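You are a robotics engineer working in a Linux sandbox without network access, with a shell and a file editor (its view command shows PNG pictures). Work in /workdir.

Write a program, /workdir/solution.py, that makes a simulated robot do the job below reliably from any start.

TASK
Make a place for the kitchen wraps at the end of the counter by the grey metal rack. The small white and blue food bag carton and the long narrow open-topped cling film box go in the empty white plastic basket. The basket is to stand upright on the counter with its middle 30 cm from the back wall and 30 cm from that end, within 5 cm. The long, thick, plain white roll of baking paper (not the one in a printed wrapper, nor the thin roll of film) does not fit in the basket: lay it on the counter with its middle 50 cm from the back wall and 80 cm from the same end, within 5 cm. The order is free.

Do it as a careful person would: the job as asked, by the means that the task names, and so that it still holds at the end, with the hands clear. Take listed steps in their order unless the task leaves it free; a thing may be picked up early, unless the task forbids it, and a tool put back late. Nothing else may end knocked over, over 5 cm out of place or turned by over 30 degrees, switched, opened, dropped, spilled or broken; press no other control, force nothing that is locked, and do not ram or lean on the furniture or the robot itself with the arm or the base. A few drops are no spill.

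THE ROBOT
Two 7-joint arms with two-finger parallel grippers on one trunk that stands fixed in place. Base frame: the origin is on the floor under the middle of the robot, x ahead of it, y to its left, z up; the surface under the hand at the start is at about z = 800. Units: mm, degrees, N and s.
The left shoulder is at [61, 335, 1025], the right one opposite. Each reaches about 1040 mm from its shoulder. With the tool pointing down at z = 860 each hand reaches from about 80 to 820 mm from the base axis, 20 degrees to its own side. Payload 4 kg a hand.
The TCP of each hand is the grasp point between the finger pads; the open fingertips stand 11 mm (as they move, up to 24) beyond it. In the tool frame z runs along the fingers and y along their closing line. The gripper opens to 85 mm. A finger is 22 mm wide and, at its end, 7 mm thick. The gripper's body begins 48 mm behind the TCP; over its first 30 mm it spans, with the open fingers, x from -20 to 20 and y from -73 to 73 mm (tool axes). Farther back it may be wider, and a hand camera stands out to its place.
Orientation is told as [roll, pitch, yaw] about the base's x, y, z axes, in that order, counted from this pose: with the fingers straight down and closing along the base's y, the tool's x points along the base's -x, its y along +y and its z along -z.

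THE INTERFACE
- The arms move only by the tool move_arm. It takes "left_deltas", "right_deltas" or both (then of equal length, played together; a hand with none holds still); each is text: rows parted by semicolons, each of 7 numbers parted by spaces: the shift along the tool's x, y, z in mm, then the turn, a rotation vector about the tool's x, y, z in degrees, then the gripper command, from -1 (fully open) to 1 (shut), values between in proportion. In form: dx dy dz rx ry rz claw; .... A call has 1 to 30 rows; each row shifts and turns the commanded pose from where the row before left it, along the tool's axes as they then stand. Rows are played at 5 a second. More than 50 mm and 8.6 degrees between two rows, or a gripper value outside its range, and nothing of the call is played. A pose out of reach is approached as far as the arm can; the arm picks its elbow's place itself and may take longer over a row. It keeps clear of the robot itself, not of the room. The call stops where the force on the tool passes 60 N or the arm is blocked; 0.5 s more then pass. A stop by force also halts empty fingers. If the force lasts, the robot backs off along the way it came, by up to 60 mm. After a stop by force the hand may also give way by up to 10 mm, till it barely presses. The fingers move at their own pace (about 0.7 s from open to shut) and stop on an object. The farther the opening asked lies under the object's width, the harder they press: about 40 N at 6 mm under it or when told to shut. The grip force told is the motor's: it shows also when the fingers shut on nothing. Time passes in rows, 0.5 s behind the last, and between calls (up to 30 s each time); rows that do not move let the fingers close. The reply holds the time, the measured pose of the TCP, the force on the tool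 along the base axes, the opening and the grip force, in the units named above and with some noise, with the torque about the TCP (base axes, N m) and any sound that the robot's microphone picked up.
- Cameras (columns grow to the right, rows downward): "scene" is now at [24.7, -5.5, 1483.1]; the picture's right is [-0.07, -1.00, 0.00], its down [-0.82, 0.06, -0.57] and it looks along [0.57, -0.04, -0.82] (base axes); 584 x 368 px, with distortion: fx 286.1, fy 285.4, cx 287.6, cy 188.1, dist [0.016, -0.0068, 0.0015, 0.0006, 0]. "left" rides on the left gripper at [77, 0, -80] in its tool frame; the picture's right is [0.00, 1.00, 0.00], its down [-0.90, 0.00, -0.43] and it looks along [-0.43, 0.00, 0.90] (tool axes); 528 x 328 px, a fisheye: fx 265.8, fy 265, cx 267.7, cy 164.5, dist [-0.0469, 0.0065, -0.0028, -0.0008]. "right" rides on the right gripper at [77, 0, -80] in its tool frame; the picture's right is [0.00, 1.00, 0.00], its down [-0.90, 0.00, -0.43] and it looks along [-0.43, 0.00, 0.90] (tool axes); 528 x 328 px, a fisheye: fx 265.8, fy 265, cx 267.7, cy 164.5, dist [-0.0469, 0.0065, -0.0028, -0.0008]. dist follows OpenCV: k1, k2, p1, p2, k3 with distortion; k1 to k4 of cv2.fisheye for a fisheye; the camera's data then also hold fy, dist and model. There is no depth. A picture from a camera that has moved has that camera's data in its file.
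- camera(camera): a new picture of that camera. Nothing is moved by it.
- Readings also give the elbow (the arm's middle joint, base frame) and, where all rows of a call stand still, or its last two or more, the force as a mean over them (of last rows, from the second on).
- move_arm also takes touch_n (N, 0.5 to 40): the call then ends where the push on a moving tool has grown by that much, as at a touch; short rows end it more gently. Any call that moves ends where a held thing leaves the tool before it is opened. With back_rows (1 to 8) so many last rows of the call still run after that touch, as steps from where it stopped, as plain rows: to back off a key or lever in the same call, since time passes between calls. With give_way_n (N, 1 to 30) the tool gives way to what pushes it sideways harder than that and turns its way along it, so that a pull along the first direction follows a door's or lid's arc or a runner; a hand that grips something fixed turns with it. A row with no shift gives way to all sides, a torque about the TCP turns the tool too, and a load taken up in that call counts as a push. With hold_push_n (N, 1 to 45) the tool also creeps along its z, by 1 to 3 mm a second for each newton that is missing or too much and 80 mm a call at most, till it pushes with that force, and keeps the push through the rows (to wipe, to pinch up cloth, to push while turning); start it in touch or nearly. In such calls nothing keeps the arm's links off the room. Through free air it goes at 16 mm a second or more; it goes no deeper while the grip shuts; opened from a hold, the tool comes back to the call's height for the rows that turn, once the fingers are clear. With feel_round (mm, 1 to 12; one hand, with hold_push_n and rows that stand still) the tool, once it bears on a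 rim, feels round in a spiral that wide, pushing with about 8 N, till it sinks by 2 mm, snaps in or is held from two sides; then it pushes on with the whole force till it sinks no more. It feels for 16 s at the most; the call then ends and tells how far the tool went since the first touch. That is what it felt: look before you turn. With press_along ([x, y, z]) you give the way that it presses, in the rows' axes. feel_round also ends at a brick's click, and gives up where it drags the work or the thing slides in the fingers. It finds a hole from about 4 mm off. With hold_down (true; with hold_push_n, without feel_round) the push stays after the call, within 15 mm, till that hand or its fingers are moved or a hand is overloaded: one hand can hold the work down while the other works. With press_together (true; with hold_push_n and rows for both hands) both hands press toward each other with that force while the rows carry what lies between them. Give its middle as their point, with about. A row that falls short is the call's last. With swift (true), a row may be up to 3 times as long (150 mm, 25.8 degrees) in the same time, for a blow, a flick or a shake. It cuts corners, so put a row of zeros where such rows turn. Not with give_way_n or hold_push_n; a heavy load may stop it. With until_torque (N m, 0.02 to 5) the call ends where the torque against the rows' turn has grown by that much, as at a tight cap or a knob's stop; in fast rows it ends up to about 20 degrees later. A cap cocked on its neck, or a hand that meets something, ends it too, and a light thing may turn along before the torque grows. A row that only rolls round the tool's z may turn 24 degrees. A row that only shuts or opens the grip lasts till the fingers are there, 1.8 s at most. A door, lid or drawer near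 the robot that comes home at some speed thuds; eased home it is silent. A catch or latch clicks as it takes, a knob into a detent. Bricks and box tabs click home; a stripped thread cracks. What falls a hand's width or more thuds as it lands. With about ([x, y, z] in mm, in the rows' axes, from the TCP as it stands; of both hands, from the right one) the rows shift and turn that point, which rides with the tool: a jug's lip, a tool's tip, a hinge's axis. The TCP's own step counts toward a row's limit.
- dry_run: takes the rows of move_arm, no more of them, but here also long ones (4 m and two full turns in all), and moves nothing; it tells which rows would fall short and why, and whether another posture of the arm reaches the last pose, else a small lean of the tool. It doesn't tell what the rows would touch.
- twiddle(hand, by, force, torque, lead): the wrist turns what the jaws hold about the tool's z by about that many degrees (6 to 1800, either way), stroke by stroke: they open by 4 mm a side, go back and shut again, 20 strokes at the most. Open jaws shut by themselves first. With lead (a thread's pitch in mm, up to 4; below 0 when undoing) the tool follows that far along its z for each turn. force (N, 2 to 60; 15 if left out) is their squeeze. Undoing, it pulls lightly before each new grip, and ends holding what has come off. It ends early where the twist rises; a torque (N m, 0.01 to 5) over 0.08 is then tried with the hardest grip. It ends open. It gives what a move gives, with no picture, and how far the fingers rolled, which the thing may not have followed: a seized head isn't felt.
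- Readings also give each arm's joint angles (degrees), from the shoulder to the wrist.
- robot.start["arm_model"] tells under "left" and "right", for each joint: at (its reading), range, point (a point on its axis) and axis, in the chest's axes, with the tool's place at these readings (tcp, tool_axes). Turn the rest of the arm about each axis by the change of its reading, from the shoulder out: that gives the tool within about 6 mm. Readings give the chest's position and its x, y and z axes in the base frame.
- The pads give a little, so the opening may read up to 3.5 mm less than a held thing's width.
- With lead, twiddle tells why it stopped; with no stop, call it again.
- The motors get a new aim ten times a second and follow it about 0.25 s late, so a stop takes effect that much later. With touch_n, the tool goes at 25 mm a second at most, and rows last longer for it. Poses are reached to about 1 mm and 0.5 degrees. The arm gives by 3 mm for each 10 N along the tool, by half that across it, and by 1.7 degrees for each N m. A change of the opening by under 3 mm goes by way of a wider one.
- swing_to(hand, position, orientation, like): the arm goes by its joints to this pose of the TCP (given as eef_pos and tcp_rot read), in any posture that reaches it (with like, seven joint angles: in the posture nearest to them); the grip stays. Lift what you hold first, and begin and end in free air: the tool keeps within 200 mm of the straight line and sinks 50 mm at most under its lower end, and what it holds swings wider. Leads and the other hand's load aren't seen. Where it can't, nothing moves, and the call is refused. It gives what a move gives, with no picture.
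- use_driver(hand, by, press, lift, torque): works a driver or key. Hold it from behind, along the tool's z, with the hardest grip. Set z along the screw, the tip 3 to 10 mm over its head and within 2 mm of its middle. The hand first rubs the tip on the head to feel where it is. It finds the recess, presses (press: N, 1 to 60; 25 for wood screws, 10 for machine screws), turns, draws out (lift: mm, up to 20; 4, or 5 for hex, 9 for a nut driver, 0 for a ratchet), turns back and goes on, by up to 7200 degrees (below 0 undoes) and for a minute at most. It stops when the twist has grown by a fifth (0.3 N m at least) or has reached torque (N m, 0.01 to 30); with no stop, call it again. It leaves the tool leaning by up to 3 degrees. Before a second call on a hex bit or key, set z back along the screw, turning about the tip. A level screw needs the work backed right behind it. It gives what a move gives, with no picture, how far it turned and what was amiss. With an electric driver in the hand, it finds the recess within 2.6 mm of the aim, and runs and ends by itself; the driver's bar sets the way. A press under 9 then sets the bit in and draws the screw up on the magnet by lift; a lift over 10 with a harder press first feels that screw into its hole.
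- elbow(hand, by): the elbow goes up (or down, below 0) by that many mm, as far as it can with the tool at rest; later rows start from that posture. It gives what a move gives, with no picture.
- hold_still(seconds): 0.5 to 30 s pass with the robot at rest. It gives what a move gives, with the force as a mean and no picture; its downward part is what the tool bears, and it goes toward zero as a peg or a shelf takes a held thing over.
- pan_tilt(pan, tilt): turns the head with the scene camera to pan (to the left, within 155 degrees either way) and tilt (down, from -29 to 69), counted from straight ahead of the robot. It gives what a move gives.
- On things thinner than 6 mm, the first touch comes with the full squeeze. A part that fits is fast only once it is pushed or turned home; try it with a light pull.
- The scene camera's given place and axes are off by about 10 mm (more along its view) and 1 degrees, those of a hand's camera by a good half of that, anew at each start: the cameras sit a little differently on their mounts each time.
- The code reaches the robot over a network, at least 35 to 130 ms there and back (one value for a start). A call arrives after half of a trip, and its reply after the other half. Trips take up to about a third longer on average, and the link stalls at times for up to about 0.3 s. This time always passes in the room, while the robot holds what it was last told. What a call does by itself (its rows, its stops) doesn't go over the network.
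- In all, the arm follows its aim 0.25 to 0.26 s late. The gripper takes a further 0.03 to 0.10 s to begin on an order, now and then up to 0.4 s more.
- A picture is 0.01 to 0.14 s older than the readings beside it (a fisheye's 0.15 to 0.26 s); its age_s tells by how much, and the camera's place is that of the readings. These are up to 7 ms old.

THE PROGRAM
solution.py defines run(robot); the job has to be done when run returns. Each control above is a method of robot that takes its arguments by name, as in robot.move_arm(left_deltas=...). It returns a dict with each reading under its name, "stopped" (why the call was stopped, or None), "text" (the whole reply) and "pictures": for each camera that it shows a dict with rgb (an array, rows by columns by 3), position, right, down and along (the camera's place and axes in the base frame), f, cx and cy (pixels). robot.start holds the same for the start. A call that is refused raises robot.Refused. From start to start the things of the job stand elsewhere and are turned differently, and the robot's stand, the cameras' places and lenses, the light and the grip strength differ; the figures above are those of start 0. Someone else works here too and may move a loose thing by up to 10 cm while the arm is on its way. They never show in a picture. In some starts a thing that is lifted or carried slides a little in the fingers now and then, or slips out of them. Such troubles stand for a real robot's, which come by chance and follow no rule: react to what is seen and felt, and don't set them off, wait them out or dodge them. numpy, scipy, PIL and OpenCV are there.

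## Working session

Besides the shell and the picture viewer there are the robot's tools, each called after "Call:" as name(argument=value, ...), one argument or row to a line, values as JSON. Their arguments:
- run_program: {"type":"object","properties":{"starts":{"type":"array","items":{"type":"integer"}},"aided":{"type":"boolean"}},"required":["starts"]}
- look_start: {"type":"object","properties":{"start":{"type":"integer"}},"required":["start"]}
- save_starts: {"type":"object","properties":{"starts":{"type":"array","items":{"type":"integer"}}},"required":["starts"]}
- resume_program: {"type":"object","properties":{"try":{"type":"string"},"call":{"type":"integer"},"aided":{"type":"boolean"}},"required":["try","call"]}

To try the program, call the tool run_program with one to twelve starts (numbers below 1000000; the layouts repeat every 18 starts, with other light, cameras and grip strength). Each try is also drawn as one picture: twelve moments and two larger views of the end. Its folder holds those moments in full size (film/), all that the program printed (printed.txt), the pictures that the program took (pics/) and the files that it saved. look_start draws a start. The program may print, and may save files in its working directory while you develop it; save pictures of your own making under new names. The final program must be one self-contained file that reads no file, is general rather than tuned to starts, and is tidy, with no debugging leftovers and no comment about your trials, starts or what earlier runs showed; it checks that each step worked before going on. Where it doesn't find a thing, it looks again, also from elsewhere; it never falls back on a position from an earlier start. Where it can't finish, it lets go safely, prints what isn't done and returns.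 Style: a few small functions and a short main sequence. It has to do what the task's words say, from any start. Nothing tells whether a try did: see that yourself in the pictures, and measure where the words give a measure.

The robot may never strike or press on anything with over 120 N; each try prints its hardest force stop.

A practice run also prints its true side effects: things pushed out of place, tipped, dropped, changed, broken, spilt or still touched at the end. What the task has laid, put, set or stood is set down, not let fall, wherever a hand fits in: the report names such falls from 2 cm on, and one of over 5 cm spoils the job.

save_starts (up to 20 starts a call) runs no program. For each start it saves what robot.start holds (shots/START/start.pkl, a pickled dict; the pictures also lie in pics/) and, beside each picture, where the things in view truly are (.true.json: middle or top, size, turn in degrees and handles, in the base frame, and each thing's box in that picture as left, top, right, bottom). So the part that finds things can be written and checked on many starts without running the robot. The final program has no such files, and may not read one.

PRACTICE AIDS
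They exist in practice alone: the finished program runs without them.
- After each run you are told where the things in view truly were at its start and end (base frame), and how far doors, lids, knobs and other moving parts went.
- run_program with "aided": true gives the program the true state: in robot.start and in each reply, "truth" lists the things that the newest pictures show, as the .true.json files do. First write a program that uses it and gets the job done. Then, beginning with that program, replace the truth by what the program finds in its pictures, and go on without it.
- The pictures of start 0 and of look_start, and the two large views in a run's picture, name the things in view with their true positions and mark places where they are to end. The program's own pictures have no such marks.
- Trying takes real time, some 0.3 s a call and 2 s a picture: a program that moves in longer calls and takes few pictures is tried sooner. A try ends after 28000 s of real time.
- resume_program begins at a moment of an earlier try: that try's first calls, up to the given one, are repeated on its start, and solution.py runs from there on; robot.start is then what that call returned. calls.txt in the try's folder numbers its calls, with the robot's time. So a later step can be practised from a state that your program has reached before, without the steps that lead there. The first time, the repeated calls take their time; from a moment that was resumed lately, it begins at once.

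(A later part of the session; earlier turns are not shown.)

```bash
cd /workdir/dev; wc -l main.py; sed -n 1,400p main.py
```

```text
809 main.py
"""Puts the cling film box and the food bag carton in the basket, slides the basket
to the end of the counter and lays the baking paper roll beside it.

A pose is (x, y, z, yaw, slope, roll) of a thing's middle in the base frame; `axes` is a
matrix whose columns are the tool's axes. Units: mm, degrees, N.
"""
import copy
import itertools
from dataclasses import dataclass, field, replace

import cv2
import numpy as np
from scipy.optimize import least_squares
from scipy.spatial.transform import Rotation


@dataclass(frozen=True)
class Thing:
    name: str
    size: tuple = field(compare=False)
    on_counter: tuple  # weights of log red, green and blue that make it stand out from the counter
    on_basket: tuple = (0, 0, 0)  # and from the basket
    printed: float = 0.0  # how much print speaks for it, or against it


BASKET = Thing("basket", (385, 275, 115), (0, -5, 8))
ROLL = Thing("baking paper roll", (360, 51, 51), (0, 2, 0), printed=-0.1)
FILM_BOX = Thing("cling film box", (312, 48, 48), (10, 3, -11), (8, 8, -16))
CARTON = Thing("food bag carton", (184, 64, 53), (-4, 4, 2), (-10, 24, -12), printed=0.2)
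CONTENTS = (FILM_BOX, CARTON)
ORDER = (*CONTENTS, BASKET, ROLL)
FROM_WALL_AND_END = {BASKET: (300, 300), ROLL: (500, 800)}

TOP, UPSTAND = 800.0, 56.0
DEPTH, END_DEPTH, END_LENGTH = 770.0, 615.0, 520.0  # the counter is shallower toward the rack
RIM, RIM_WIDTH, BASKET_FLOOR, BASKET_FLARE = TOP + BASKET.size[2], 16.0, TOP + 6, 18.0
LIKELY, SURE = 0.5, 0.8  # scores of an outline

HANDS = ("left", "right")
SHOULDER = {"left": np.array([61.0, 332, 1025]), "right": np.array([61.0, -332, 1025])}
PARK = {"left": np.array([260.0, 600, 1150]), "right": np.array([260.0, -540, 1150])}
LOOKOUTS = (("left", 380, 420), ("left", 720, 220), ("right", 720, -120))
UPPER_ARM, FOREARM, HAND, REACH, OPEN = 421.0, 314.0, 310.0, 718.0, 85.0
PITCHES = range(-10, 51, 10)
CAMERA, CAMERA_TILT = np.array([77.0, 0, -80]), 25.0
UP, TOOL_AT_ZERO = np.array([0.0, 0, 1]), np.diag([-1.0, 1, -1])


class Trouble(Exception):
    """A step did not work."""


# Geometry

def cheapest(options):
    return min(options, key=lambda option: option[0])


def turn(axis, degrees):
    return Rotation.from_rotvec(np.multiply(axis, degrees), degrees=True).as_matrix()


def wrap(degrees, period=360.0):
    return (degrees + period / 2) % period - period / 2


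def bearing(vector):
    return np.degrees(np.arctan2(vector[1], vector[0]))


def frame_of(pose):
    return Rotation.from_euler("ZYX", pose[..., 3:], degrees=True).as_matrix()


def outside(thing, pose, points):
    """How far points lie outside a thing's ground plan; below zero within it."""
    local = np.abs((points[..., :2] - pose[:2]) @ turn(UP, pose[3])[:2, :2])
    return np.maximum(local[..., 0] - thing.size[0] / 2, local[..., 1] - thing.size[1] / 2)


def lies_flat(thing, pose):
    return pose[2] < TOP + thing.size[1] / 2 + 20 and np.abs(pose[4:]).max() < 15


def tool_axes(heading, pitch=0.0, lean=0.0):
    """Fingers down and camera toward `heading`, then pitched that way and leaned sideways."""
    return turn(UP, heading) @ turn((1, 0, 0), lean) @ turn((0, -1, 0), pitch) @ np.diag([1.0, -1, -1])


def heading_and_tilt(axes):
    """Splits tool axes into a heading and the rotation vector that tilts them off the vertical."""
    across = np.cross(-UP, axes[:, 2])
    tilt = across / (np.linalg.norm(across) + 1e-9) * np.degrees(np.arccos(min(1.0, -axes[2, 2])))
    return bearing(turn(tilt, -1) @ axes[:, 0]), tilt


def strain(hand, point, axes):
    """How awkward a tool pose is for the arm with its elbow up; infinite where it is out of reach."""
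    arm = point - HAND * axes[:, 2] - SHOULDER[hand]
    span = np.linalg.norm(arm)
    if not 270 < span <= REACH:
        return np.inf
    side = np.cross(arm, UP) / np.hypot(*arm[:2])
    rise = np.degrees(np.arccos((UPPER_ARM**2 + span**2 - FOREARM**2) / (2 * UPPER_ARM * span)))
    forearm = (arm - turn(side, rise) @ arm * UPPER_ARM / span) / FOREARM
    bend = np.degrees(np.arccos(forearm @ axes[:, 2]))
    twist = bearing((axes[:, 2] @ np.cross(forearm, side), axes[:, 2] @ side))
    spin = bearing(forearm @ axes)
    across_body = max(0.0, -np.sign(SHOULDER[hand][1]) * arm[1] - 0.5 * arm[0])
    if not 12 < bend < 112 or abs(twist) > 110 or abs(spin) > 160 or across_body > 400:
        return np.inf
    return ((across_body / 250) ** 2 + ((span - 530) / 200) ** 4 + ((bend - 65) / 50) ** 4
            + (twist / 90) ** 2 + (spin / 150) ** 4)


def tilt_to_reach(hand, point, axes, pivot):
    """Tilts a tool pose about `pivot`, toward the shoulder, until the arm is long enough."""
    out = pivot - SHOULDER[hand]
    step = turn(np.cross(out, UP) / np.hypot(*out[:2]), 1)
    for _ in range(50):
        if np.linalg.norm(point - HAND * axes[:, 2] - SHOULDER[hand]) <= REACH:
            break
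        point, axes = pivot + step @ (point - pivot), step @ axes
    return point, axes


# Moving

class Arms:
    def __init__(self, robot):
        self.robot, self.now = robot, dict(robot.start)
        self.opening = dict.fromkeys(HANDS, OPEN)

    def tool(self, hand):
        rotation = Rotation.from_euler("xyz", self.now[hand + "_tcp_rot"], degrees=True).as_matrix()
        return np.array(self.now[hand + "_eef_pos"], float), rotation @ TOOL_AT_ZERO

    def holds(self, hand):
        return self.now[hand + "_grasp_force"] > 2 and self.now[hand + "_opening"] > 3

    def play(self, hand, rows, **options):
        claw = 1 - 2 * self.opening[hand] / OPEN
        for first in range(0, len(rows), 30):
            text = ";".join(" ".join(f"{value:.3f}" for value in (*row, claw)) for row in rows[first:first + 30])
            self.now.update(self.robot.move_arm(**{hand + "_deltas": text}, **options))
            if self.now["stopped"]:
                break

    def grip(self, hand, opening):
        self.opening[hand] = min(opening, OPEN)
        self.play(hand, [np.zeros(6)])

    def move(self, hand, point, axes, pace=1.0, **options):
        """Goes in a straight line, turning the way the wrist allows; returns how far short it ended."""
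        start, frame = self.tool(hand)
        (heading0, tilt0), (heading1, tilt1) = heading_and_tilt(frame), heading_and_tilt(axes)
        wrist = self.now[hand + "_joint angles"][6] * -np.sign(SHOULDER[hand][1])
        wound, slack = bearing(start - SHOULDER[hand]) + wrist, bearing(point - SHOULDER[hand])
        heading0, heading1 = wound + wrap(heading0 - wound), slack + wrap(heading1 - slack)
        swing = np.hypot(heading1 - heading0, np.linalg.norm(tilt1 - tilt0))
        shares = np.r_[0.5, np.ones(int(max(np.linalg.norm(point - start) / 48, swing / 7.5) / pace)), 0.5]
        rows, here = [], start
        for share in np.cumsum(shares) / shares.sum():
            there = start + share * (point - start)
            ahead = turn(tilt0 + share * (tilt1 - tilt0), 1) @ tool_axes(heading0 + share * (heading1 - heading0))
            rows.append([*(there - here) @ frame, *Rotation.from_matrix(frame.T @ ahead).as_rotvec(degrees=True)])
            here, frame = there, ahead
        self.play(hand, rows, **options)
        return np.linalg.norm(self.tool(hand)[0] - point)

    def rise(self, hand, by):
        point, axes = self.tool(hand)
        self.move(hand, point + by * UP, axes)

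    def hover(self, hand, point, axes, height, pace=1.0):
        """Goes above a tool pose, tilting the tool where the arm needs that; returns how far short it ended."""
        above = np.r_[point[:2], height]
        return self.move(hand, *tilt_to_reach(hand, above, axes, above), pace)

    def squeeze_lightly(self, hand, lifts):
        """Closes in small steps until the fingers just hold; small lifts between let a thing held askew settle."""
        opening = min(self.opening[hand], 79)
        for lift in range(lifts + 1):
            if lift:
                self.rise(hand, 4)
            while (force := self.now[hand + "_grasp_force"]) < 5 and opening > 40:
                opening -= 3 if force < 1 else 1.5
                self.grip(hand, opening)

    def let_go(self, hand):
        """Opens the fingers just enough and draws them up over everything."""
        self.grip(hand, max(self.now[hand + "_opening"] + 10, 55))
        point, axes = self.tool(hand)
        self.hover(hand, point, axes, max(point[2], RIM + 100))

    def back_out(self, hand):
        """Draws slanting fingers out from under what they hold."""
        self.rise(hand, 3)
        point, axes = self.tool(hand)
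        self.grip(hand, self.now[hand + "_opening"] + 7)
        for back in (45, 70):
            self.move(hand, point - back * axes[:, 2], axes, pace=0.2)

    def swing(self, hand, point, axes):
        """Goes through free air into the elbow-up posture, from which the arm can go on in any direction."""
        out, side = bearing(point - SHOULDER[hand]), -np.sign(SHOULDER[hand][1])
        like = [side * out, 20, 0, 80, 0, 80, side * wrap(heading_and_tilt(axes)[0] - out)]
        angles = Rotation.from_matrix(axes @ TOOL_AT_ZERO).as_euler("xyz", degrees=True)
        try:
            self.now.update(self.robot.swing_to(hand=hand, position=point.tolist(), orientation=angles.tolist(),
                                                like=np.array(like).tolist()))
        except self.robot.Refused:
            self.move(hand, point, axes)

    def park(self, *hands):
        for hand in hands:
            if np.linalg.norm(self.tool(hand)[0] - PARK[hand]) > 20:
                self.swing(hand, PARK[hand], tool_axes(0))


# Seeing

def blue_ink(rgb):
    """For each pixel, the share of its surroundings that has the blue of the carton's print."""
    paper = cv2.morphologyEx(rgb, cv2.MORPH_CLOSE, np.ones((15, 15)))
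    red, green, blue = cv2.split(rgb / paper * paper[..., 1:2])
    blueness = np.minimum(green - red - 0.35 * (blue - green), blue - green)
    return cv2.GaussianBlur(np.clip(blueness / 2.5 - 1, 0, 1), (0, 0), 2.5)


class View:
    """A picture and where it was taken from. `mount` corrects the camera's place: a shift, then a turn."""

    def __init__(self, camera, picture, mount):
        self.camera, self.picture = camera, picture
        rgb = cv2.GaussianBlur(np.asarray(picture["rgb"], np.float32), (0, 0), 0.7) + 12
        self.colour = np.dstack([np.log(rgb), blue_ink(rgb)])
        self.remount(mount)

    def remount(self, mount):
        given = np.array([self.picture[key] for key in ("right", "down", "along")], float).T
        self.eye = self.picture["position"] + given @ mount[:3]
        self.axes = given @ turn(mount[3:], 1)

    def project(self, points):
        """The points' pixels, and whether those are in the picture and clear of the fingers."""
        picture, k = self.picture, self.picture["dist"]
        x, y, z = np.moveaxis((points - self.eye) @ self.axes, -1, 0)
        if picture["model"] == "fisheye":
            off = np.sqrt(x * x + y * y) + 1e-6
            angle = np.arctan2(off, z)
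            scale = angle * np.polyval([*k[::-1], 1], angle**2) / off
            u, v = x * scale, y * scale
            clear = (angle < 1.0) & ~((v > 0.15) & (abs(u) > 0.27))
        else:
            x, y = x / np.maximum(z, 1), y / np.maximum(z, 1)
            r2 = x * x + y * y
            scale = np.polyval([k[4], k[1], k[0], 1], r2) + 2 * k[2] * y + 2 * k[3] * x
            u, v, clear = x * scale + k[3] * r2, y * scale + k[2] * r2, r2 < 2.5
        u, v = u * picture["f"] + picture["cx"], v * picture["fy"] + picture["cy"]
        rows, columns = self.colour.shape[:2]
        return np.stack([u, v], -1), clear & (u > 1) & (v > 1) & (u < columns - 2) & (v < rows - 2)

    def sample(self, points):
        pixels, seen = self.project(points)
        return cv2.remap(self.colour, pixels.astype(np.float32), None, cv2.INTER_LINEAR), seen


def outline(thing, poses, eye, count):
    """For each pose, `count` points on each side of the thing's silhouette, and their outward directions."""
    half, frames = np.array(thing.size) / 2, frame_of(poses)
    corner, flank = (35, 10) if thing is BASKET else (6, thing.size[2])
    out = np.repeat([[1.0, 0, 0], [-1, 0, 0], [0, 1, 0], [0, -1, 0]], count, 0)
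    share = np.tile((np.arange(count) + 0.5) / count * 2 - 1, 4)[:, None]
    edge = np.tile(out * half + out[:, [1, 0, 2]] * share * (half - corner), (len(poses), 1, 1))
    eye = np.einsum("ni,nij->nj", eye - poses[:, :3], frames)
    edge[..., 2] = half[2] - (eye @ out.T > np.abs(out) @ half) * flank
    if thing is ROLL:
        y, z = eye[:, 1:2], eye[:, 2:]
        tangent = np.arctan2(z, y) - out[:, 1] * np.arccos(np.minimum(half[1] / np.hypot(y, z), 1))
        around = np.where(out[:, 1] != 0, tangent, np.sign(edge[..., 2]) * np.arccos(edge[..., 1] / half[1]))
        edge[..., 1], edge[..., 2] = half[1] * np.cos(around), half[1] * np.sin(around)
    back = frames.transpose(0, 2, 1)
    return poses[:, None, :3] + edge @ back, out @ back


def vote(views, thing, poses, scene, gap, count):
    """For each pose and side of the outline: the summed contrast (1 a point at most) and how many points show."""
    votes = shown = 0
    for view in views:
        edge, out = outline(thing, poses, view.eye, count)
        (inner, seen), (outer, also) = view.sample(edge - gap * out), view.sample(edge + gap * out)
        seen, step = seen & also, (inner - outer)[..., :3]
        contrast = step @ np.float32(thing.on_counter)
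        if thing is not BASKET:
            on_counter, on_basket = scene.backdrop(view.eye, edge)
            seen &= on_counter | on_basket
            contrast = np.where(on_basket, step @ np.float32(thing.on_basket), contrast)
        ink = view.sample(edge - 20 * out)[0][..., 3].mean(1, keepdims=True) if thing.printed else 0
        votes = votes + ((np.tanh(contrast) + thing.printed * np.tanh(20 * ink - 1)) * seen).reshape(-1, 4, count).sum(2)
        shown = shown + seen.reshape(-1, 4, count).sum(2)
    return votes, shown


def fit(views, thing, guess, spread, scene=None, tries=5000):
    """The best score (about 1 for a perfect outline) and pose within `spread` of a guess, from coarse to fine."""
    def score(poses, gap, count):
        votes, shown = vote(views, thing, poses, scene, gap, count)
        return (votes / np.maximum(shown, count)).mean(1) - (thing is not BASKET and scene.occupied(poses, but=thing))

    random, guess, spread = np.random.default_rng(0), np.array(guess, float), np.array(spread, float)
    poses = guess + spread * random.uniform(-1, 1, (tries, 6))
    for gap, count, keep in ((14, 4, 200), (10, 5, 100), (7, 6, 50), (5, 8, 30), (4, 10, 20), (3, 12, 10),
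                             (2.5, 16, 10), (2.5, 16, 1)):
        scores = np.concatenate([score(batch, gap, count) for batch in np.array_split(poses, len(poses) // 2000 + 1)])
        best = poses[np.argsort(-scores)[:keep]]
        steps = random.normal(size=(keep * 20, 6)) * (gap - 1.5) * (0.7, 0.7, 0.7, 0.3, 0.5, 1.5)
        poses = np.r_[best, np.clip(np.repeat(best, 20, 0) + steps, guess - spread, guess + spread)]
    return scores.max(), best[0]


def top_side(views, thing, pose):
    """The way that the top of a toppled box faces, told from the print on its upper face; None if it is upright.

    The film box is printed low on its sides. The carton is printed high on its sides, and there toward one end.
    """
    if thing not in CONTENTS or not lies_flat(thing, pose):
        return None
    shares = np.stack(np.meshgrid(np.linspace(-0.48, 0.48, 80), np.linspace(-0.4, 0.4, 24), 0.5), -1)[:, :, 0]
    ink = 0
    for view in views:
        colour, seen = view.sample(pose[:3] + shares * thing.size @ frame_of(pose).T)
        tint = colour[..., 1] - colour[..., 0]
        ink = np.maximum(ink, np.clip(20 * (tint - np.quantile(tint, 0.35) - 0.07), 0, 1) * seen)
    along, across, _ = np.average(shares.reshape(-1, 3), 0, ink.ravel() + 1e-6)
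    if ink.mean() < 0.015 or (thing is CARTON and abs(along) < 0.15):
        return None
    return frame_of(pose)[:, 1] * np.sign(across if thing is CARTON else -across)


def rim_pixels(view, guess):
    """Pixels on the outer edge of the basket's rim, and the direction across it (zero where it is hidden)."""
    pose = fit([view], BASKET, guess, (60, 60, 35, 6, 3, 0))[1]
    (edge,), (out,) = outline(BASKET, pose[None], view.eye, 24)
    offsets = np.arange(-6, 6.1, 0.5)
    colour, seen = view.sample(edge[:, None] + offsets[:, None] * out[:, None])
    fall = np.maximum(-np.gradient(np.exp(colour[..., 2]), axis=1), 1e-6) ** 4
    edge = edge + (fall @ offsets / fall.sum(1))[:, None] * out
    pixels = view.project(edge)[0]
    along = view.project(edge + np.cross(out, UP))[0] - pixels
    return pixels, along[:, ::-1] * (1, -1) / np.linalg.norm(along, axis=1, keepdims=True) * seen.all(1)[:, None]


def fit_mounts(views, basket):
    """Camera corrections that make all views agree on the basket's rim, and the worst view's misfit in pixels."""
    rims = [rim_pixels(view, basket) for view in views]

    def mounts(values):
        return dict(zip(("scene", *HANDS), values[3:].reshape(3, 6) * (6, 6, 6, 0.6, 0.6, 0.6)))

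    def misfits(values):
        pose = np.array([[*basket[:2] + values[:2], (TOP + RIM) / 2, basket[3] + values[2], 0, 0]])
        for view, (pixels, across) in zip(views, rims):
            view.remount(mounts(values)[view.camera])
            yield ((view.project(outline(BASKET, pose, view.eye, 24)[0][0])[0] - pixels) * across).sum(1)

    best = least_squares(lambda values: np.concatenate([*misfits(values), values[3:] / 2]), np.zeros(21),
                         loss="soft_l1", f_scale=0.3).x
    return mounts(best), max(np.quantile(np.abs(misfit), 0.7) for misfit in misfits(best))


def find_border(views, line, out):
    """Pushes a line of points along `out` to where the dark counter ends; returns one of them, or None."""
    points, scores = line + np.arange(700.0)[:, None, None] * out, 0
    for view in views:
        beyond, seen = view.sample(points + 4 * out)
        beyond = np.minimum(beyond, view.sample(points + 16 * out)[0])
        before = np.max([view.sample(points - back * out)[0] for back in (4, 30, 60, 90)], 0)
        scores = scores + (np.tanh(3 * (beyond - before)[..., :3].mean(-1)) * seen).mean(1)
    return points[np.argmax(scores), 0] if scores.max() > 0.4 else None


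class Scene:
    """What is known of the counter and the things on it, and the looking that keeps it up to date."""

    def __init__(self, arms):
        self.arms, self.robot = arms, arms.robot
        self.mounts = dict.fromkeys(("scene", *HANDS), np.zeros(6))
        self.sidesteps = itertools.cycle((0, 1, -1))
        self.poses, self.widths, self.toppled, self.found_at, self.set_down = {}, {}, {}, {}, set()
        self.wall = self.end = None

    def snap(self, camera):
        self.arms.now.update(self.robot.hold_still(seconds=0.5))  # pictures lag, so the arm has to be at rest
        return View(camera, self.robot.camera(camera=camera)["pictures"][camera], self.mounts[camera])

    def look(self, hand, target, heading, distance=380, lean=0):
        """A view down on a place, from one hand, with the other out of the way."""
        self.arms.park(*set(HANDS) - {hand})
        target, axes = np.array(target[:3], float), tool_axes(heading, CAMERA_TILT, lean)
```

```bash
cd /workdir/dev; sed -n 400,820p main.py
```

```text
        target, axes = np.array(target[:3], float), tool_axes(heading, CAMERA_TILT, lean)
        eye = target - distance * tool_axes(heading, 0, lean)[:, 2]
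        self.arms.swing(hand, *tilt_to_reach(hand, eye - axes @ CAMERA, axes, target))
        if self.arms.opening[hand] < OPEN:
            self.arms.grip(hand, OPEN)
        return self.snap(hand)

    def overview(self):
        """The head's view with the hands parked, and the score and pose of the basket in it."""
        self.arms.park(*HANDS)
        view = self.snap("scene")
        return view, *fit([view], BASKET, (600, 0, (TOP + RIM) / 2, 0, 0, 0), (400, 700, 25, 100, 0, 0), tries=100000)

    def calibrate(self):
        """Learns from the basket's rim how the cameras really sit on their mounts."""
        for pan in (0, -15, 15):
            self.robot.pan_tilt(pan=pan, tilt=52)
            view, score, basket = self.overview()
            if score > LIKELY:
                basket[2] = (TOP + RIM) / 2
                views = [self.look(hand, basket, heading + pan) for hand in HANDS for heading in (-60, 60)]
                mounts, misfit = fit_mounts([view, *views], basket)
                if misfit < 1.0:
                    self.mounts = mounts
                    return
        raise Trouble("the basket was not seen clearly")

    def find_corner(self):
        """Finds the back wall and the end of the counter by the rack."""
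        for x, y in ((780, -450), (820, -400), (720, -500)):
            views = [self.look("right", (x, y, TOP), heading, 420) for heading in (-25, -60)]
            wall = find_border(views, np.linspace((650, -550, TOP + UPSTAND), (650, -100, TOP + UPSTAND)), np.r_[1, 0, 0])
            if wall is not None:
                line = np.linspace((wall[0] - 500, -300, TOP), (wall[0] - 50, -300, TOP))
                end = find_border(views, line, np.r_[0, -1, 0])
                if end is not None:
                    self.wall, self.end = wall[0], end[1]
                    return
        raise Trouble("the back wall and the end of the counter were not seen")

    def search(self, views, thing):
        """Seeks a thing near its last place if it has one, lying flat or else propped; returns whether it shows."""
        def seek(handicap, shape, guess, spread, tries):
            score, pose = fit(views, shape, guess, spread, self, tries)
            return handicap - score, pose, shape.size[1]

        last = self.poses.pop(thing, None)
        x, y, _, yaw = (self.wall - 400, self.end + 750, 0, 0) if last is None else last[:4]
        reach, found = (370, 650) if last is None else (180, 180), []
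        on_edge = [replace(thing, size=(thing.size[0], thing.size[2], thing.size[1]))] if thing is CARTON else []
        for shape in (thing, *on_edge):
            half = shape.size[2] / 2
            found.append(seek(0, shape, (x, y, TOP + half, yaw, 0, 0), (*reach, 0, 100, 0, 0), 70 * reach[1]))
            if thing in CONTENTS:
                within = (*self.poses[BASKET][:2], BASKET_FLOOR + half, yaw, 0, 0)
                found.append(seek(-0.05, shape, within, (100, 100, 0, 100, 0, 0), 5000))
        cost, pose, _ = cheapest(found)
        stayed = thing in self.set_down and np.hypot(pose[0] - x, pose[1] - y) < 15
        if thing is not BASKET and -cost < (LIKELY if stayed else SURE):
            x, y, *reach = (*self.poses[BASKET][:2], 280, 280) if last is None else (x, y, *reach)
            rough = seek(0, thing, (x, y, TOP + 85, yaw, 0, 0), (*reach, 60, 100, 60, 45), 100000)[1]
            found += [seek(0.08, shape, (*rough[:5], 0), (20, 20, 20, 10, 25, 45), 10000) for shape in (thing, *on_edge)]
        cost, pose, width = cheapest(found)
        if -cost > LIKELY:
            self.poses[thing], self.widths[thing] = pose, width
            self.found_at.setdefault(thing, tuple(pose[:2]))
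        return thing in self.poses

    def survey(self):
        """Finds all things anew, each time from other places than the time before."""
        for aside in itertools.islice(self.sidesteps, 3):
            view, _, basket = self.overview()
            views = [view] + [self.look(hand, (x, y + 50 * aside, TOP), 25 * aside, 470)
                              for hand, x, y in (*LOOKOUTS, ("right", *basket[:2]))]
            if not self.search(views, BASKET):
                self.poses = {}
            elif all([self.search(views, thing) for thing in (ROLL, *CONTENTS)]):
                return

    def follow(self, views, thing):
        """Finds a thing again; returns how far it has moved."""
        before = self.poses[thing]
        if not self.search(views, thing):
            raise Trouble(f"the {thing.name} is not where it was")
        return np.linalg.norm(self.poses[thing] - before)

    def inspect(self, hand, thing, heading):
        """Measures a thing closely, from several sides so that the lamp's glare cannot mislead."""
        pose = self.poses[thing]
        leans = (-10, 10) if lies_flat(thing, pose) else (-25, 0, 25)
        views = [self.look(hand, pose, heading, 320 + thing.size[2] / 2, lean) for lean in leans]
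        self.follow(views, thing)
        self.toppled[thing] = top_side(views, thing, self.poses[thing])

    def is_below(self, hand, thing):
        """Whether what a hand's camera sees from close up agrees with the thing's pose."""
        votes, shown = vote([self.snap(hand)], thing, self.poses[thing][None], self, 6, 30)
        return votes.sum() >= 0.45 * shown.sum()

    def backdrop(self, eye, points):
        """Which points an eye sees against the counter, and which against the basket."""
        def sight_line_at(height):
            return points + (eye - points) * (height - points[..., 2:]) / (eye[2] - points[..., 2:])

        behind, past_rim = sight_line_at(TOP), outside(BASKET, self.poses[BASKET], sight_line_at(RIM))
        from_wall, from_end = self.wall - behind[..., 0], behind[..., 1] - self.end
        counter = (from_end > 0) & (from_wall < np.where(from_end < END_LENGTH, END_DEPTH, DEPTH))
        within = np.maximum(outside(BASKET, self.poses[BASKET], points), past_rim) < -RIM_WIDTH
        return counter & (past_rim > 5), within | ((past_rim < 0) & (points[..., 2] > RIM))

    def occupied(self, points, but):
        """Which points lie within another known thing than `but` and the basket."""
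        return sum((outside(thing, pose, points) < 0) & (abs(points[:, 2] - pose[2]) < 25)
                   for thing, pose in self.poses.items() if thing not in (but, BASKET))

    def clash(self, points, but=None):
        """How deep points would sink, in sum, into the counter, the wall or a thing, coming from above."""
        surface = np.where(points[:, 0] > self.wall - 25, np.inf, TOP)
        for thing, pose in self.poses.items():
            depth = -outside(thing, pose, points)
            top = pose[2] + thing.size[2] / 2
            if thing is BASKET:
                top = top - np.maximum(depth - RIM_WIDTH, 0) / np.tan(np.radians(BASKET_FLARE))
            surface = np.where((depth > -3) & (thing is not but), np.maximum(surface, top), surface)
        return np.clip(surface - points[:, 2], 0, 30).sum()

    def goal(self, thing):
        from_wall, from_end = FROM_WALL_AND_END[thing]
        return np.array([self.wall - from_wall, self.end + from_end])

    def is_done(self, thing):
        if thing not in self.set_down or {thing, BASKET} - set(self.poses) or self.toppled[thing] is not None:
            return False
        pose = self.poses[thing]
        if thing in FROM_WALL_AND_END:
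            return np.linalg.norm(pose[:2] - self.goal(thing)) < 25
        return outside(BASKET, self.poses[BASKET], pose) < -50 and lies_flat(thing, pose)


# Planning

def hand_hull(point, axes, opening):
    """Points on the outside of the fingers, the knuckles, the camera and the wrist."""
    jaw = opening / 2
    ribs = ((11, jaw, 16), (11, jaw, -5), (11, jaw + 7, 16), (11, jaw + 16, -28), (20, 73, -48))
    hull = [(x * a, y * b, z) for x, y, z in ribs for a in (-1, 1) for b in (-1, 1)]
    return point + np.array(hull + [(100, -25, -70), (100, 25, -70), (-45, 0, -100)]) @ axes.T


def underside(thing, pose):
    shares = np.array(list(itertools.product((-0.45, 0, 0.45), (-0.5, 0, 0.5), (-0.5,))))
    return pose[:3] + shares * thing.size @ frame_of(pose).T


def grasp_on(thing, pose, flip, pitch, shift=0):
    """The tool pose with the jaws across a thing's middle; a slanting hand grips higher to keep its knuckles off."""
    frame, height = frame_of(pose), 7 + max(pitch - 25, 0) * (0.3 if thing is ROLL else 0.6)
    return pose[:3] + frame @ (0, shift, height), frame @ tool_axes(flip, pitch)


def ways_to_take(scene, thing, hand, pitch):
    """Yields (cost, point, axes, opening)."""
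    for flip, side, slack in itertools.product((0, 180), (0, -1, 1), (6, 3, 0.5)):
        point, axes = grasp_on(thing, scene.poses[thing], flip, pitch, side * slack)
        opening = scene.widths[thing] + 8 + 2 * slack
        clash = scene.clash(hand_hull(point, axes, opening), but=thing)
        yield strain(hand, point + 25 * UP, axes) + clash / 3 + abs(side) / 2 - slack / 5, point, axes, opening


def ways_to_put(scene, thing, hand, pitch, taken_with):
    """Yields (cost, point, axes, the thing's pose) for a thing taken with those tool axes."""
    if thing in CONTENTS:
        basket = scene.poses[BASKET]
        places = [(abs(side) / 20, np.r_[basket[:2] + side * frame_of(basket)[:2, 1], BASKET_FLOOR, basket[3]])
                  for side in (-37, 37, -48, 48)]
    else:
        places = [(0, np.r_[scene.goal(thing), TOP, scene.poses[thing][3] + spin]) for spin in range(-80, 81, 20)]
    for (cost, place), flip in itertools.product(places, (0, 180)):
        pose = np.r_[place + (0, 0, thing.size[2] / 2, 0), 0, 0]
        point, axes = grasp_on(thing, pose, flip, pitch)
        cost += strain(hand, point, axes) + strain(hand, point + 120 * UP, axes)
        cost += abs(wrap(pose[3] + flip - heading_and_tilt(taken_with)[0])) / (150 if thing in CONTENTS else 40)
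        hull = np.r_[hand_hull(point, axes, thing.size[1] + 4), underside(thing, pose)]
        yield cost + scene.clash(hull, but=thing) / 6, point, axes, pose


def ways_to_right(scene, thing, hand, pitch, taken_with):
    """Yields (cost, point, axes, the box's pose) for setting a toppled box on its edge so that it settles upright."""
    lean = -60 * np.sign(scene.toppled[thing] @ taken_with[:, 1])
    spots = [(scene.wall - x, scene.end + y) for x in (250, 350, 450) for y in range(250, 851, 100)]
    for spot, yaw in itertools.product([scene.found_at[thing], *spots], range(0, 360, 20)):
        pose, axes = np.r_[spot, TOP + thing.size[2] / 2, yaw, 0, 0], tool_axes(yaw, pitch, lean)
        point = np.r_[spot, TOP + np.hypot(*thing.size[1:]) / 2 + 4]
        back = point - 70 * axes[:, 2]
        hull = np.r_[hand_hull(point + 10 * UP, axes, OPEN), hand_hull(back, axes, OPEN), underside(thing, pose)]
        yield strain(hand, point, axes) + strain(hand, back, axes) + scene.clash(hull, but=thing) / 6, point, axes, pose


def ways_to_hold(scene, thing, hands):
    """Yields (cost of taking and putting, cost of taking, hand, pitch, heading)."""
    for hand, pitch in itertools.product(hands, PITCHES):
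        taking, _, axes, _ = cheapest(ways_to_take(scene, thing, hand, pitch))
        putting = cheapest(ways_to_put(scene, thing, hand, pitch, axes))[0]
        yield taking + putting + ((pitch - 20) / 25) ** 2, taking, hand, pitch, heading_and_tilt(axes)[0]


def ways_to_free(scene, thing):
    """Yields (cost, shift) for moving a thing to where it can be taken."""
    pose, after = scene.poses[thing], copy.copy(scene)
    for course, length in itertools.product(range(0, 360, 45), (25, 45, 65, 90)):
        shift = length * turn(UP, pose[3] + course)[:, 0]
        after.poses = {**scene.poses, thing: pose + (*shift, 0, 0, 0)}
        cost = min(way[0] for hold in itertools.product(HANDS, PITCHES[::2]) for way in ways_to_take(after, thing, *hold))
        cost = min(cost, 60 + np.linalg.norm(pose[:2] + shift[:2]) / 10)
        yield cost + scene.clash(underside(thing, after.poses[thing]), but=thing) / 6 + length / 50, shift


def ways_to_stroke(scene, thing, hands, shift):
    """Yields (cost, hand, point, axes) for shut fingertips on a thing's top."""
    pose = scene.poses[thing]
    for hand, spin, pitch, side in itertools.product(hands, range(0, 360, 90), (0, 20, 40), (0, -14, 14)):
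        axes = tool_axes(pose[3] + spin, pitch)
        point = pose[:3] + frame_of(pose) @ (0, side, thing.size[2] / 2) - 24 * axes[:, 2]
        cost = sum(strain(hand, point + way, axes) + scene.clash(hand_hull(point + way, axes, 0), but=thing) / 6
                   for way in (0, shift))
        yield cost + pitch / 40 + abs(side) / 14, hand, point, axes


def ways_to_hold_rim(basket, shift):
    """Yields (cost, hand, point, axes); pulling the basket costs less than pushing it."""
    for hand, side, flip, pitch in itertools.product(HANDS, range(4), (1, -1), (0, 15, 30)):
        out = turn(UP, basket[3] + 90 * side)[:, 0]
        point = np.r_[basket[:2], RIM - 17] + out * (BASKET.size[side % 2] / 2 - 13)
        axes = tool_axes(basket[3] + 90 * (side + flip), pitch, BASKET_FLARE * flip)
        cost = sum(strain(hand, point + way, axes) for way in (0, -70 * axes[:, 2], shift))
        yield cost - out @ shift / (np.linalg.norm(shift) + 1), hand, point, axes


def ways_to_slide(scene, shift):
    """Yields (cost, the shift up to the bend) for ways with one bend past the things on the counter."""
    basket = scene.poses[BASKET]
    spines = [pose[:3] + np.linspace(-0.5, 0.5, 9)[:, None] * thing.size[0] * frame_of(pose)[:, 0]
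              for thing, pose in scene.poses.items() if outside(BASKET, basket, pose) > -RIM_WIDTH]
    for share in itertools.product(np.linspace(0, 1, 11), repeat=2):
        bend = shift * (*share, 0)
        way = np.r_[np.linspace(0 * bend, bend, 10), np.linspace(bend, shift, 10)][:, None]
        nearest = min((outside(BASKET, basket, spine - way[2:]).min() for spine in spines), default=np.inf)
        yield np.linalg.norm(bend) + np.linalg.norm(shift - bend) + 10 * max(25 - nearest, 0), bend


# The steps of the job

def reach_round(arms, scene, thing, hand, pitch):
    """Brings the open fingers down on both sides of a thing; returns whether they got there."""
    _, point, axes, arms.opening[hand] = cheapest(ways_to_take(scene, thing, hand, pitch))
    close = point + 50 * frame_of(scene.poses[thing])[:, 2]
    if (arms.hover(hand, close, axes, max(close[2] + 20, RIM + 40)) > 10
            or arms.move(hand, *tilt_to_reach(hand, close, axes, close), touch_n=5) > 10):
        raise Trouble(f"the hand did not get above the {thing.name}")
    if not scene.is_below(hand, thing):
        raise Trouble(f"the {thing.name} has moved")
    return arms.move(hand, point, axes, pace=0.05, touch_n=5) < 12


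def stroke(arms, scene, thing, hand):
    """Draws a thing that lies badly into the open, with the fingertips resting on it."""
    shift = cheapest(ways_to_free(scene, thing))[1]
    _, _, point, axes = cheapest(ways_to_stroke(scene, thing, [hand], shift))
    arms.hover(hand, *arms.tool(hand), max(point[2], RIM) + 60)
    arms.opening[hand] = 4
    arms.hover(hand, point, axes, max(point[2], RIM) + 60)
    arms.move(hand, point + 20 * UP, axes, touch_n=3)
    if not 2 < arms.move(hand, point - 20 * UP, axes, pace=0.05, touch_n=2) < 38:
        raise Trouble(f"the fingertips did not land on the {thing.name}")
    scene.set_down.discard(thing)
    arms.move(hand, arms.tool(hand)[0] + shift, axes, pace=0.1, hold_push_n=4, press_along=(-UP @ axes).tolist())
    arms.rise(hand, 20)
    arms.let_go(hand)


def lower(arms, hand, point, axes):
    """Lowers what is held until it bears on something; returns whether that was at the height expected."""
    return arms.move(hand, point - 10 * UP, axes, touch_n=3) < 28 and arms.holds(hand)


def carry(arms, scene, thing, hand, pitch):
    """Grips the thing between the fingers and sets it down in its place; where that fails, sets it back."""
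    def travel(point, axes):
        short = arms.hover(hand, point, axes, height)
        scene.poses[thing][:2] = arms.tool(hand)[0][:2]
        if short > 10 or not arms.holds(hand):
            raise Trouble(f"the {thing.name} " + ("got stuck" if arms.holds(hand) else "slipped out"))

    def best_place():
        return cheapest((ways_to_right if toppled else ways_to_put)(scene, thing, hand, pitch, origin[1]))[1:]

    toppled = scene.toppled[thing] is not None
    if thing is CARTON:
        arms.squeeze_lightly(hand, lifts=0 if lies_flat(thing, scene.poses[thing]) else 5)
    else:
        arms.grip(hand, thing.size[1] - 8)
    if not arms.holds(hand):
        raise Trouble(f"the fingers missed the {thing.name}")
    scene.set_down.discard(thing)
    origin = arms.tool(hand)
    height = origin[0][2] + (35 if thing is ROLL and all(map(scene.is_done, (*CONTENTS, BASKET))) else 140)
    try:
        travel(*origin)
        for _ in range(3):
            travel(*best_place()[:2])
            if thing is ROLL or toppled or scene.follow([scene.snap(hand), scene.snap("scene")], BASKET) < 8:
                break
        point, axes, pose = best_place()
        if not lower(arms, hand, point, axes):
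            scene.set_down -= set(CONTENTS) if thing in CONTENTS else set()  # the other box may be in the way
            raise Trouble(f"the {thing.name} was not set down in its place")
    except Trouble:
        if arms.holds(hand):
            travel(*arms.tool(hand))
            travel(*origin)
            lower(arms, hand, *origin)
        raise
    if toppled:
        arms.back_out(hand)
    arms.let_go(hand)
    scene.set_down.add(thing)
    scene.poses[thing] = pose
    scene.inspect(hand, thing, heading_and_tilt(axes)[0])


def fetch(arms, scene, thing):
    """Looks at a thing closely, then carries it to its place or, if it lies badly, draws it out."""
    cost, _, hand, _, heading = cheapest(ways_to_hold(scene, thing, HANDS))
    if cost == np.inf:
        cost, hand, *_ = cheapest(ways_to_stroke(scene, thing, HANDS, 0))
        heading = wrap(scene.poses[thing][3], 180)
    if cost == np.inf:
        raise Trouble(f"the {thing.name} is out of reach")
    scene.inspect(hand, thing, heading)
    if not scene.is_done(thing):
        cost, taking, _, pitch, _ = cheapest(ways_to_hold(scene, thing, [hand]))
        if cost < np.inf and taking < 8 and reach_round(arms, scene, thing, hand, pitch):
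            carry(arms, scene, thing, hand, pitch)
        else:
            stroke(arms, scene, thing, hand)


def slide_basket(arms, scene):
    """Takes the basket by its rim and slides it over the counter to its place."""
    def still_to_go():
        return np.r_[scene.goal(BASKET) - scene.poses[BASKET][:2], 0]

    heading = wrap(scene.poses[BASKET][3], 180)
    scene.inspect("right", BASKET, heading)
    cost, hand, point, axes = cheapest(ways_to_hold_rim(scene.poses[BASKET], still_to_go()))
    arms.park(*set(HANDS) - {hand})
    arms.swing(hand, *tilt_to_reach(hand, point - 130 * axes[:, 2], axes, point))
    arms.opening[hand] = 55
    if cost == np.inf or arms.move(hand, point - 60 * axes[:, 2], axes) > 10 or arms.move(hand, point, axes, touch_n=6) > 8:
        raise Trouble("the fingers did not get round the basket's rim")
    arms.grip(hand, 0)
    if not arms.holds(hand):
        raise Trouble("the fingers missed the basket's rim")
    scene.follow([scene.snap(hand), scene.snap("scene")], BASKET)
    shift = still_to_go()
    for way in (3 * UP, cheapest(ways_to_slide(scene, shift))[1] + 3 * UP, shift + 3 * UP, shift):
        if arms.move(hand, point + way, axes, pace=0.4) > 20 or not arms.holds(hand):
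            raise Trouble("the basket did not follow the hand")
    arms.let_go(hand)
    scene.set_down.add(BASKET)
    for thing in [BASKET, *filter(scene.is_done, CONTENTS)]:
        scene.poses[thing][:3] += shift
    scene.inspect("right", BASKET, heading)


def attempt(arms, scene, thing):
    """One try at bringing a thing to its place; returns whether it was then seen there."""
    try:
        if thing is BASKET:
            slide_basket(arms, scene)
        else:
            fetch(arms, scene, thing)
        return scene.is_done(thing)
    except (Trouble, arms.robot.Refused) as trouble:
        print(f"Looking again: {trouble}.")
        for hand in HANDS:
            if arms.tool(hand)[0][2] < PARK[hand][2] - 20:
                arms.let_go(hand)
        return False


def run(robot):
    arms = Arms(robot)
    scene = Scene(arms)
    tries_left = dict.fromkeys(ORDER, 12)
    try:
        scene.calibrate()
        scene.find_corner()
        scene.survey()
        while to_do := [thing for thing in ORDER if thing in scene.poses and tries_left[thing] and not scene.is_done(thing)]:
            for thing in to_do:
                tries_left[thing] -= 1
                if not attempt(arms, scene, thing):
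                    break
            scene.survey()
    except (Trouble, robot.Refused) as trouble:
        print(f"Giving up: {trouble}.")
    arms.park(*HANDS)
    undone = [thing.name for thing in ORDER if not scene.is_done(thing)]
    print("Not in place: " + ", ".join(undone) + "." if undone else "Everything is in place.")
```

```bash
cd /workdir/dev; cat build.sh; cat drop.py; cat spy.py | head -120; cat story.py; cat pm.py; cat ix.py; cat ed.py
```

```text
#!/bin/sh
cd /workdir; cat dev/main.py dev/spy.py dev/foot.py $1 > solution.py; python3 -c "import ast;ast.parse(open('solution.py').read())"

def test(robot):
    """Development only: lets things fall on the way, to practise the recovery."""
    rng=np.random.default_rng(int(abs(np.sum(robot.start['pictures']['scene']['rgb'][::7,::7].astype(int)))))
    left={FILM_BOX:1,CARTON:1}; state={}
    old_play=Arms.play; old_carry=carry
    def play(self,hand,rows,**o):
        th=state.get('thing'); steps=np.linalg.norm(np.array(rows)[:,:3],axis=1); d=steps.sum()
        if left.get(th) and self.holds(hand) and d>160 and not o:
            left[th]-=1; at=d-rng.uniform(50,200); n=int(np.searchsorted(np.cumsum(steps),at))
            claws=[1-2*self.opening[hand]/OPEN]*n+[-1]*2
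            self.now.update(self.robot.move_arm(**{hand+'_deltas':';'.join(' '.join(f'{v:.3f}' for v in (*r,c)) for r,c in zip(rows,claws))}))
            self.opening[hand]=OPEN; self.robot.hold_still(seconds=1); self.robot.camera(camera='scene'); print(f'DROP {th.name[:4]} {robot.T.get(_K[th])}'); return
        return old_play(self,hand,rows,**o)
    def new_carry(arms,scene,thing,*a):
        state['thing']=thing
        try: return old_carry(arms,scene,thing,*a)
        finally: state.clear()
    Arms.play=play; globals()['carry']=new_carry
    _run(robot)
import pickle, builtins
_LOG=[]
def print(*a): _LOG.append(' '.join(map(str,a)))
NAMES={'cling film box':'C','food bag carton':'K','white basket':'B','unwrapped baking paper roll':'R'}
class Spy:
    """Development only: logs each call, with the true places when aided."""
    def __init__(s,robot):
        s._r=robot; s.start=robot.start; s.Refused=robot.Refused; s.T={}; s.n=0; s.pics=[]; s.state=dict(robot.start); s._note(robot.start)
        for c,p in robot.start.get('pictures',{}).items(): s.pics.append((0,c,p,dict(s.T),None))
    def _note(s,r):
        out=''
        for t in r.get('truth',[]):
            if t['name'] in NAMES and 'centre' in t:
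                k=NAMES[t['name']]; v=(*[int(x) for x in t['centre']],int(t['yaw']),int(t['tilt']),int(np.ptp(t.get('foot_top_z',[0,0]))))
                if s.T.get(k)!=v: out+=f' {k}{v}'
                s.T[k]=v
        return out
    def save(s): pickle.dump(s.pics,open('pics.pkl','wb')); open('log.txt','w').write('\n'.join(_LOG)+'\n')
    def __getattr__(s,name):
        def call(**kw):
            r=getattr(s._r,name)(**kw); s.n+=1; s.state.update(r); out=s._note(r)
            h=kw.get('hand') or ('left' if 'left_deltas' in kw else 'right' if 'right_deltas' in kw else None)
            line=f"#{s.n} {s.state['time_s']} {name[:4]}"
            if h and h+'_eef_pos' in r:
                f=lambda k,d=0:' '.join(f'{v:.{d}f}' for v in r[h+'_'+k])
                line+=f" {h[0]} p[{f('eef_pos')}] r[{f('tcp_rot')}] q[{f('joint angles')}] F[{f('contact_force',1)}] T[{f('ft_torque',2)}] o{r[h+'_opening']} g{r[h+'_grasp_force']}"
            if name=='camera':
                line+=' '+kw['camera']; s.pics.append((s.n,kw['camera'],r['pictures'][kw['camera']],dict(s.T),None))
            extra=[l for l in r['text'].split('\n') if 'sound' in l or 'heard' in l or 'thud' in l]
            print(line+out,('STOP '+r['stopped'][:110]) if r['stopped'] else '',*extra)
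            return r
        return call
import sys,re
# story.py run [things] [from-pattern] [maxlines]
L=open(f'/workdir/runs/{sys.argv[1]}/log.txt').read().split('\n'); ks=sys.argv[2] if len(sys.argv)>2 else 'CK'
if len(sys.argv)>3: L=L[next(i for i,l in enumerate(L) if re.search(sys.argv[3],l)):]
out=[];grp=[];n=''
def flush():
    if grp:
        def sc(m): return float(m[4])+(0.05 if m[3].startswith('100 100') else -0.08 if m[3].split()[2]!='0' else 0)
        m=max(grp,key=sc); out.append(f'{n} {m[1]} {m[2]} {m[4]} {m[5]}'); grp.clear()
for l in L:
    m=re.match(r'\s+FIT (\w) (n\d) \[(.*?)\] (\S+) (.*)',l)
    if m and grp and grp[0][1]!=m[1] or not m: flush()
    if m:
        if m[1] in ks: grp.append(m)
        continue
    if l.startswith('#'):
        n=l.split()[0]
        if 'STOP' in l: out.append(re.sub(r' [qT]\[.*?\]| \d+\.\d move','',l.split('STOP')[0])[:140]+('left' if 'left the' in l else 'touch' if 'changed' in l else l.split('STOP')[1][20:90]))
    elif l.strip() and 'FIT_M' not in l: out.append(l.strip()[:110])
print('\n'.join(out[:int(sys.argv[4]) if len(sys.argv)>4 else 200]))
import sys,cv2,numpy as np,pickle
# pm.py out cols scale run:idx,idx ...
out,cols,scale=sys.argv[1],int(sys.argv[2]),float(sys.argv[3]); ims=[]
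for a in sys.argv[4:]:
    d,idx=a.split(':'); P=pickle.load(open(f'/workdir/runs/{d}/pics.pkl','rb'))
    for i in (range(len(P)) if idx=='all' else map(int,idx.split(','))):
        im=cv2.resize(np.asarray(P[i][2]['rgb'],np.uint8)[:,:,::-1],(int(528*scale),int(328*scale)),interpolation=cv2.INTER_CUBIC if scale>1 else cv2.INTER_AREA)
        cv2.putText(im,f'{d} {i} #{P[i][0]} {P[i][1]}',(4,14),0,0.45,(0,255,255),1); ims.append(im)
while len(ims)%cols: ims.append(ims[0]*0)
cv2.imwrite(out,np.vstack([np.hstack(ims[i:i+cols]) for i in range(0,len(ims),cols)]))
import pickle,sys
P=pickle.load(open(f'/workdir/runs/{sys.argv[1]}/pics.pkl','rb'))
print(' '.join(f'{i}:{p[0]}{p[1][0]}' for i,p in enumerate(P) if int(sys.argv[2])<=p[0]<=int(sys.argv[3])))
def edit(*pairs,path='/workdir/dev/main.py'):
    s=open(path).read()
    for a,b in pairs:
        if isinstance(a,tuple):
            i=s.index(a[0]); j=s.index(a[1],i); s=s[:i]+b+s[j:]
        else:
            assert s.count(a)==1,(s.count(a),a); s=s.replace(a,b)
    open(path,'w').write(s)
```

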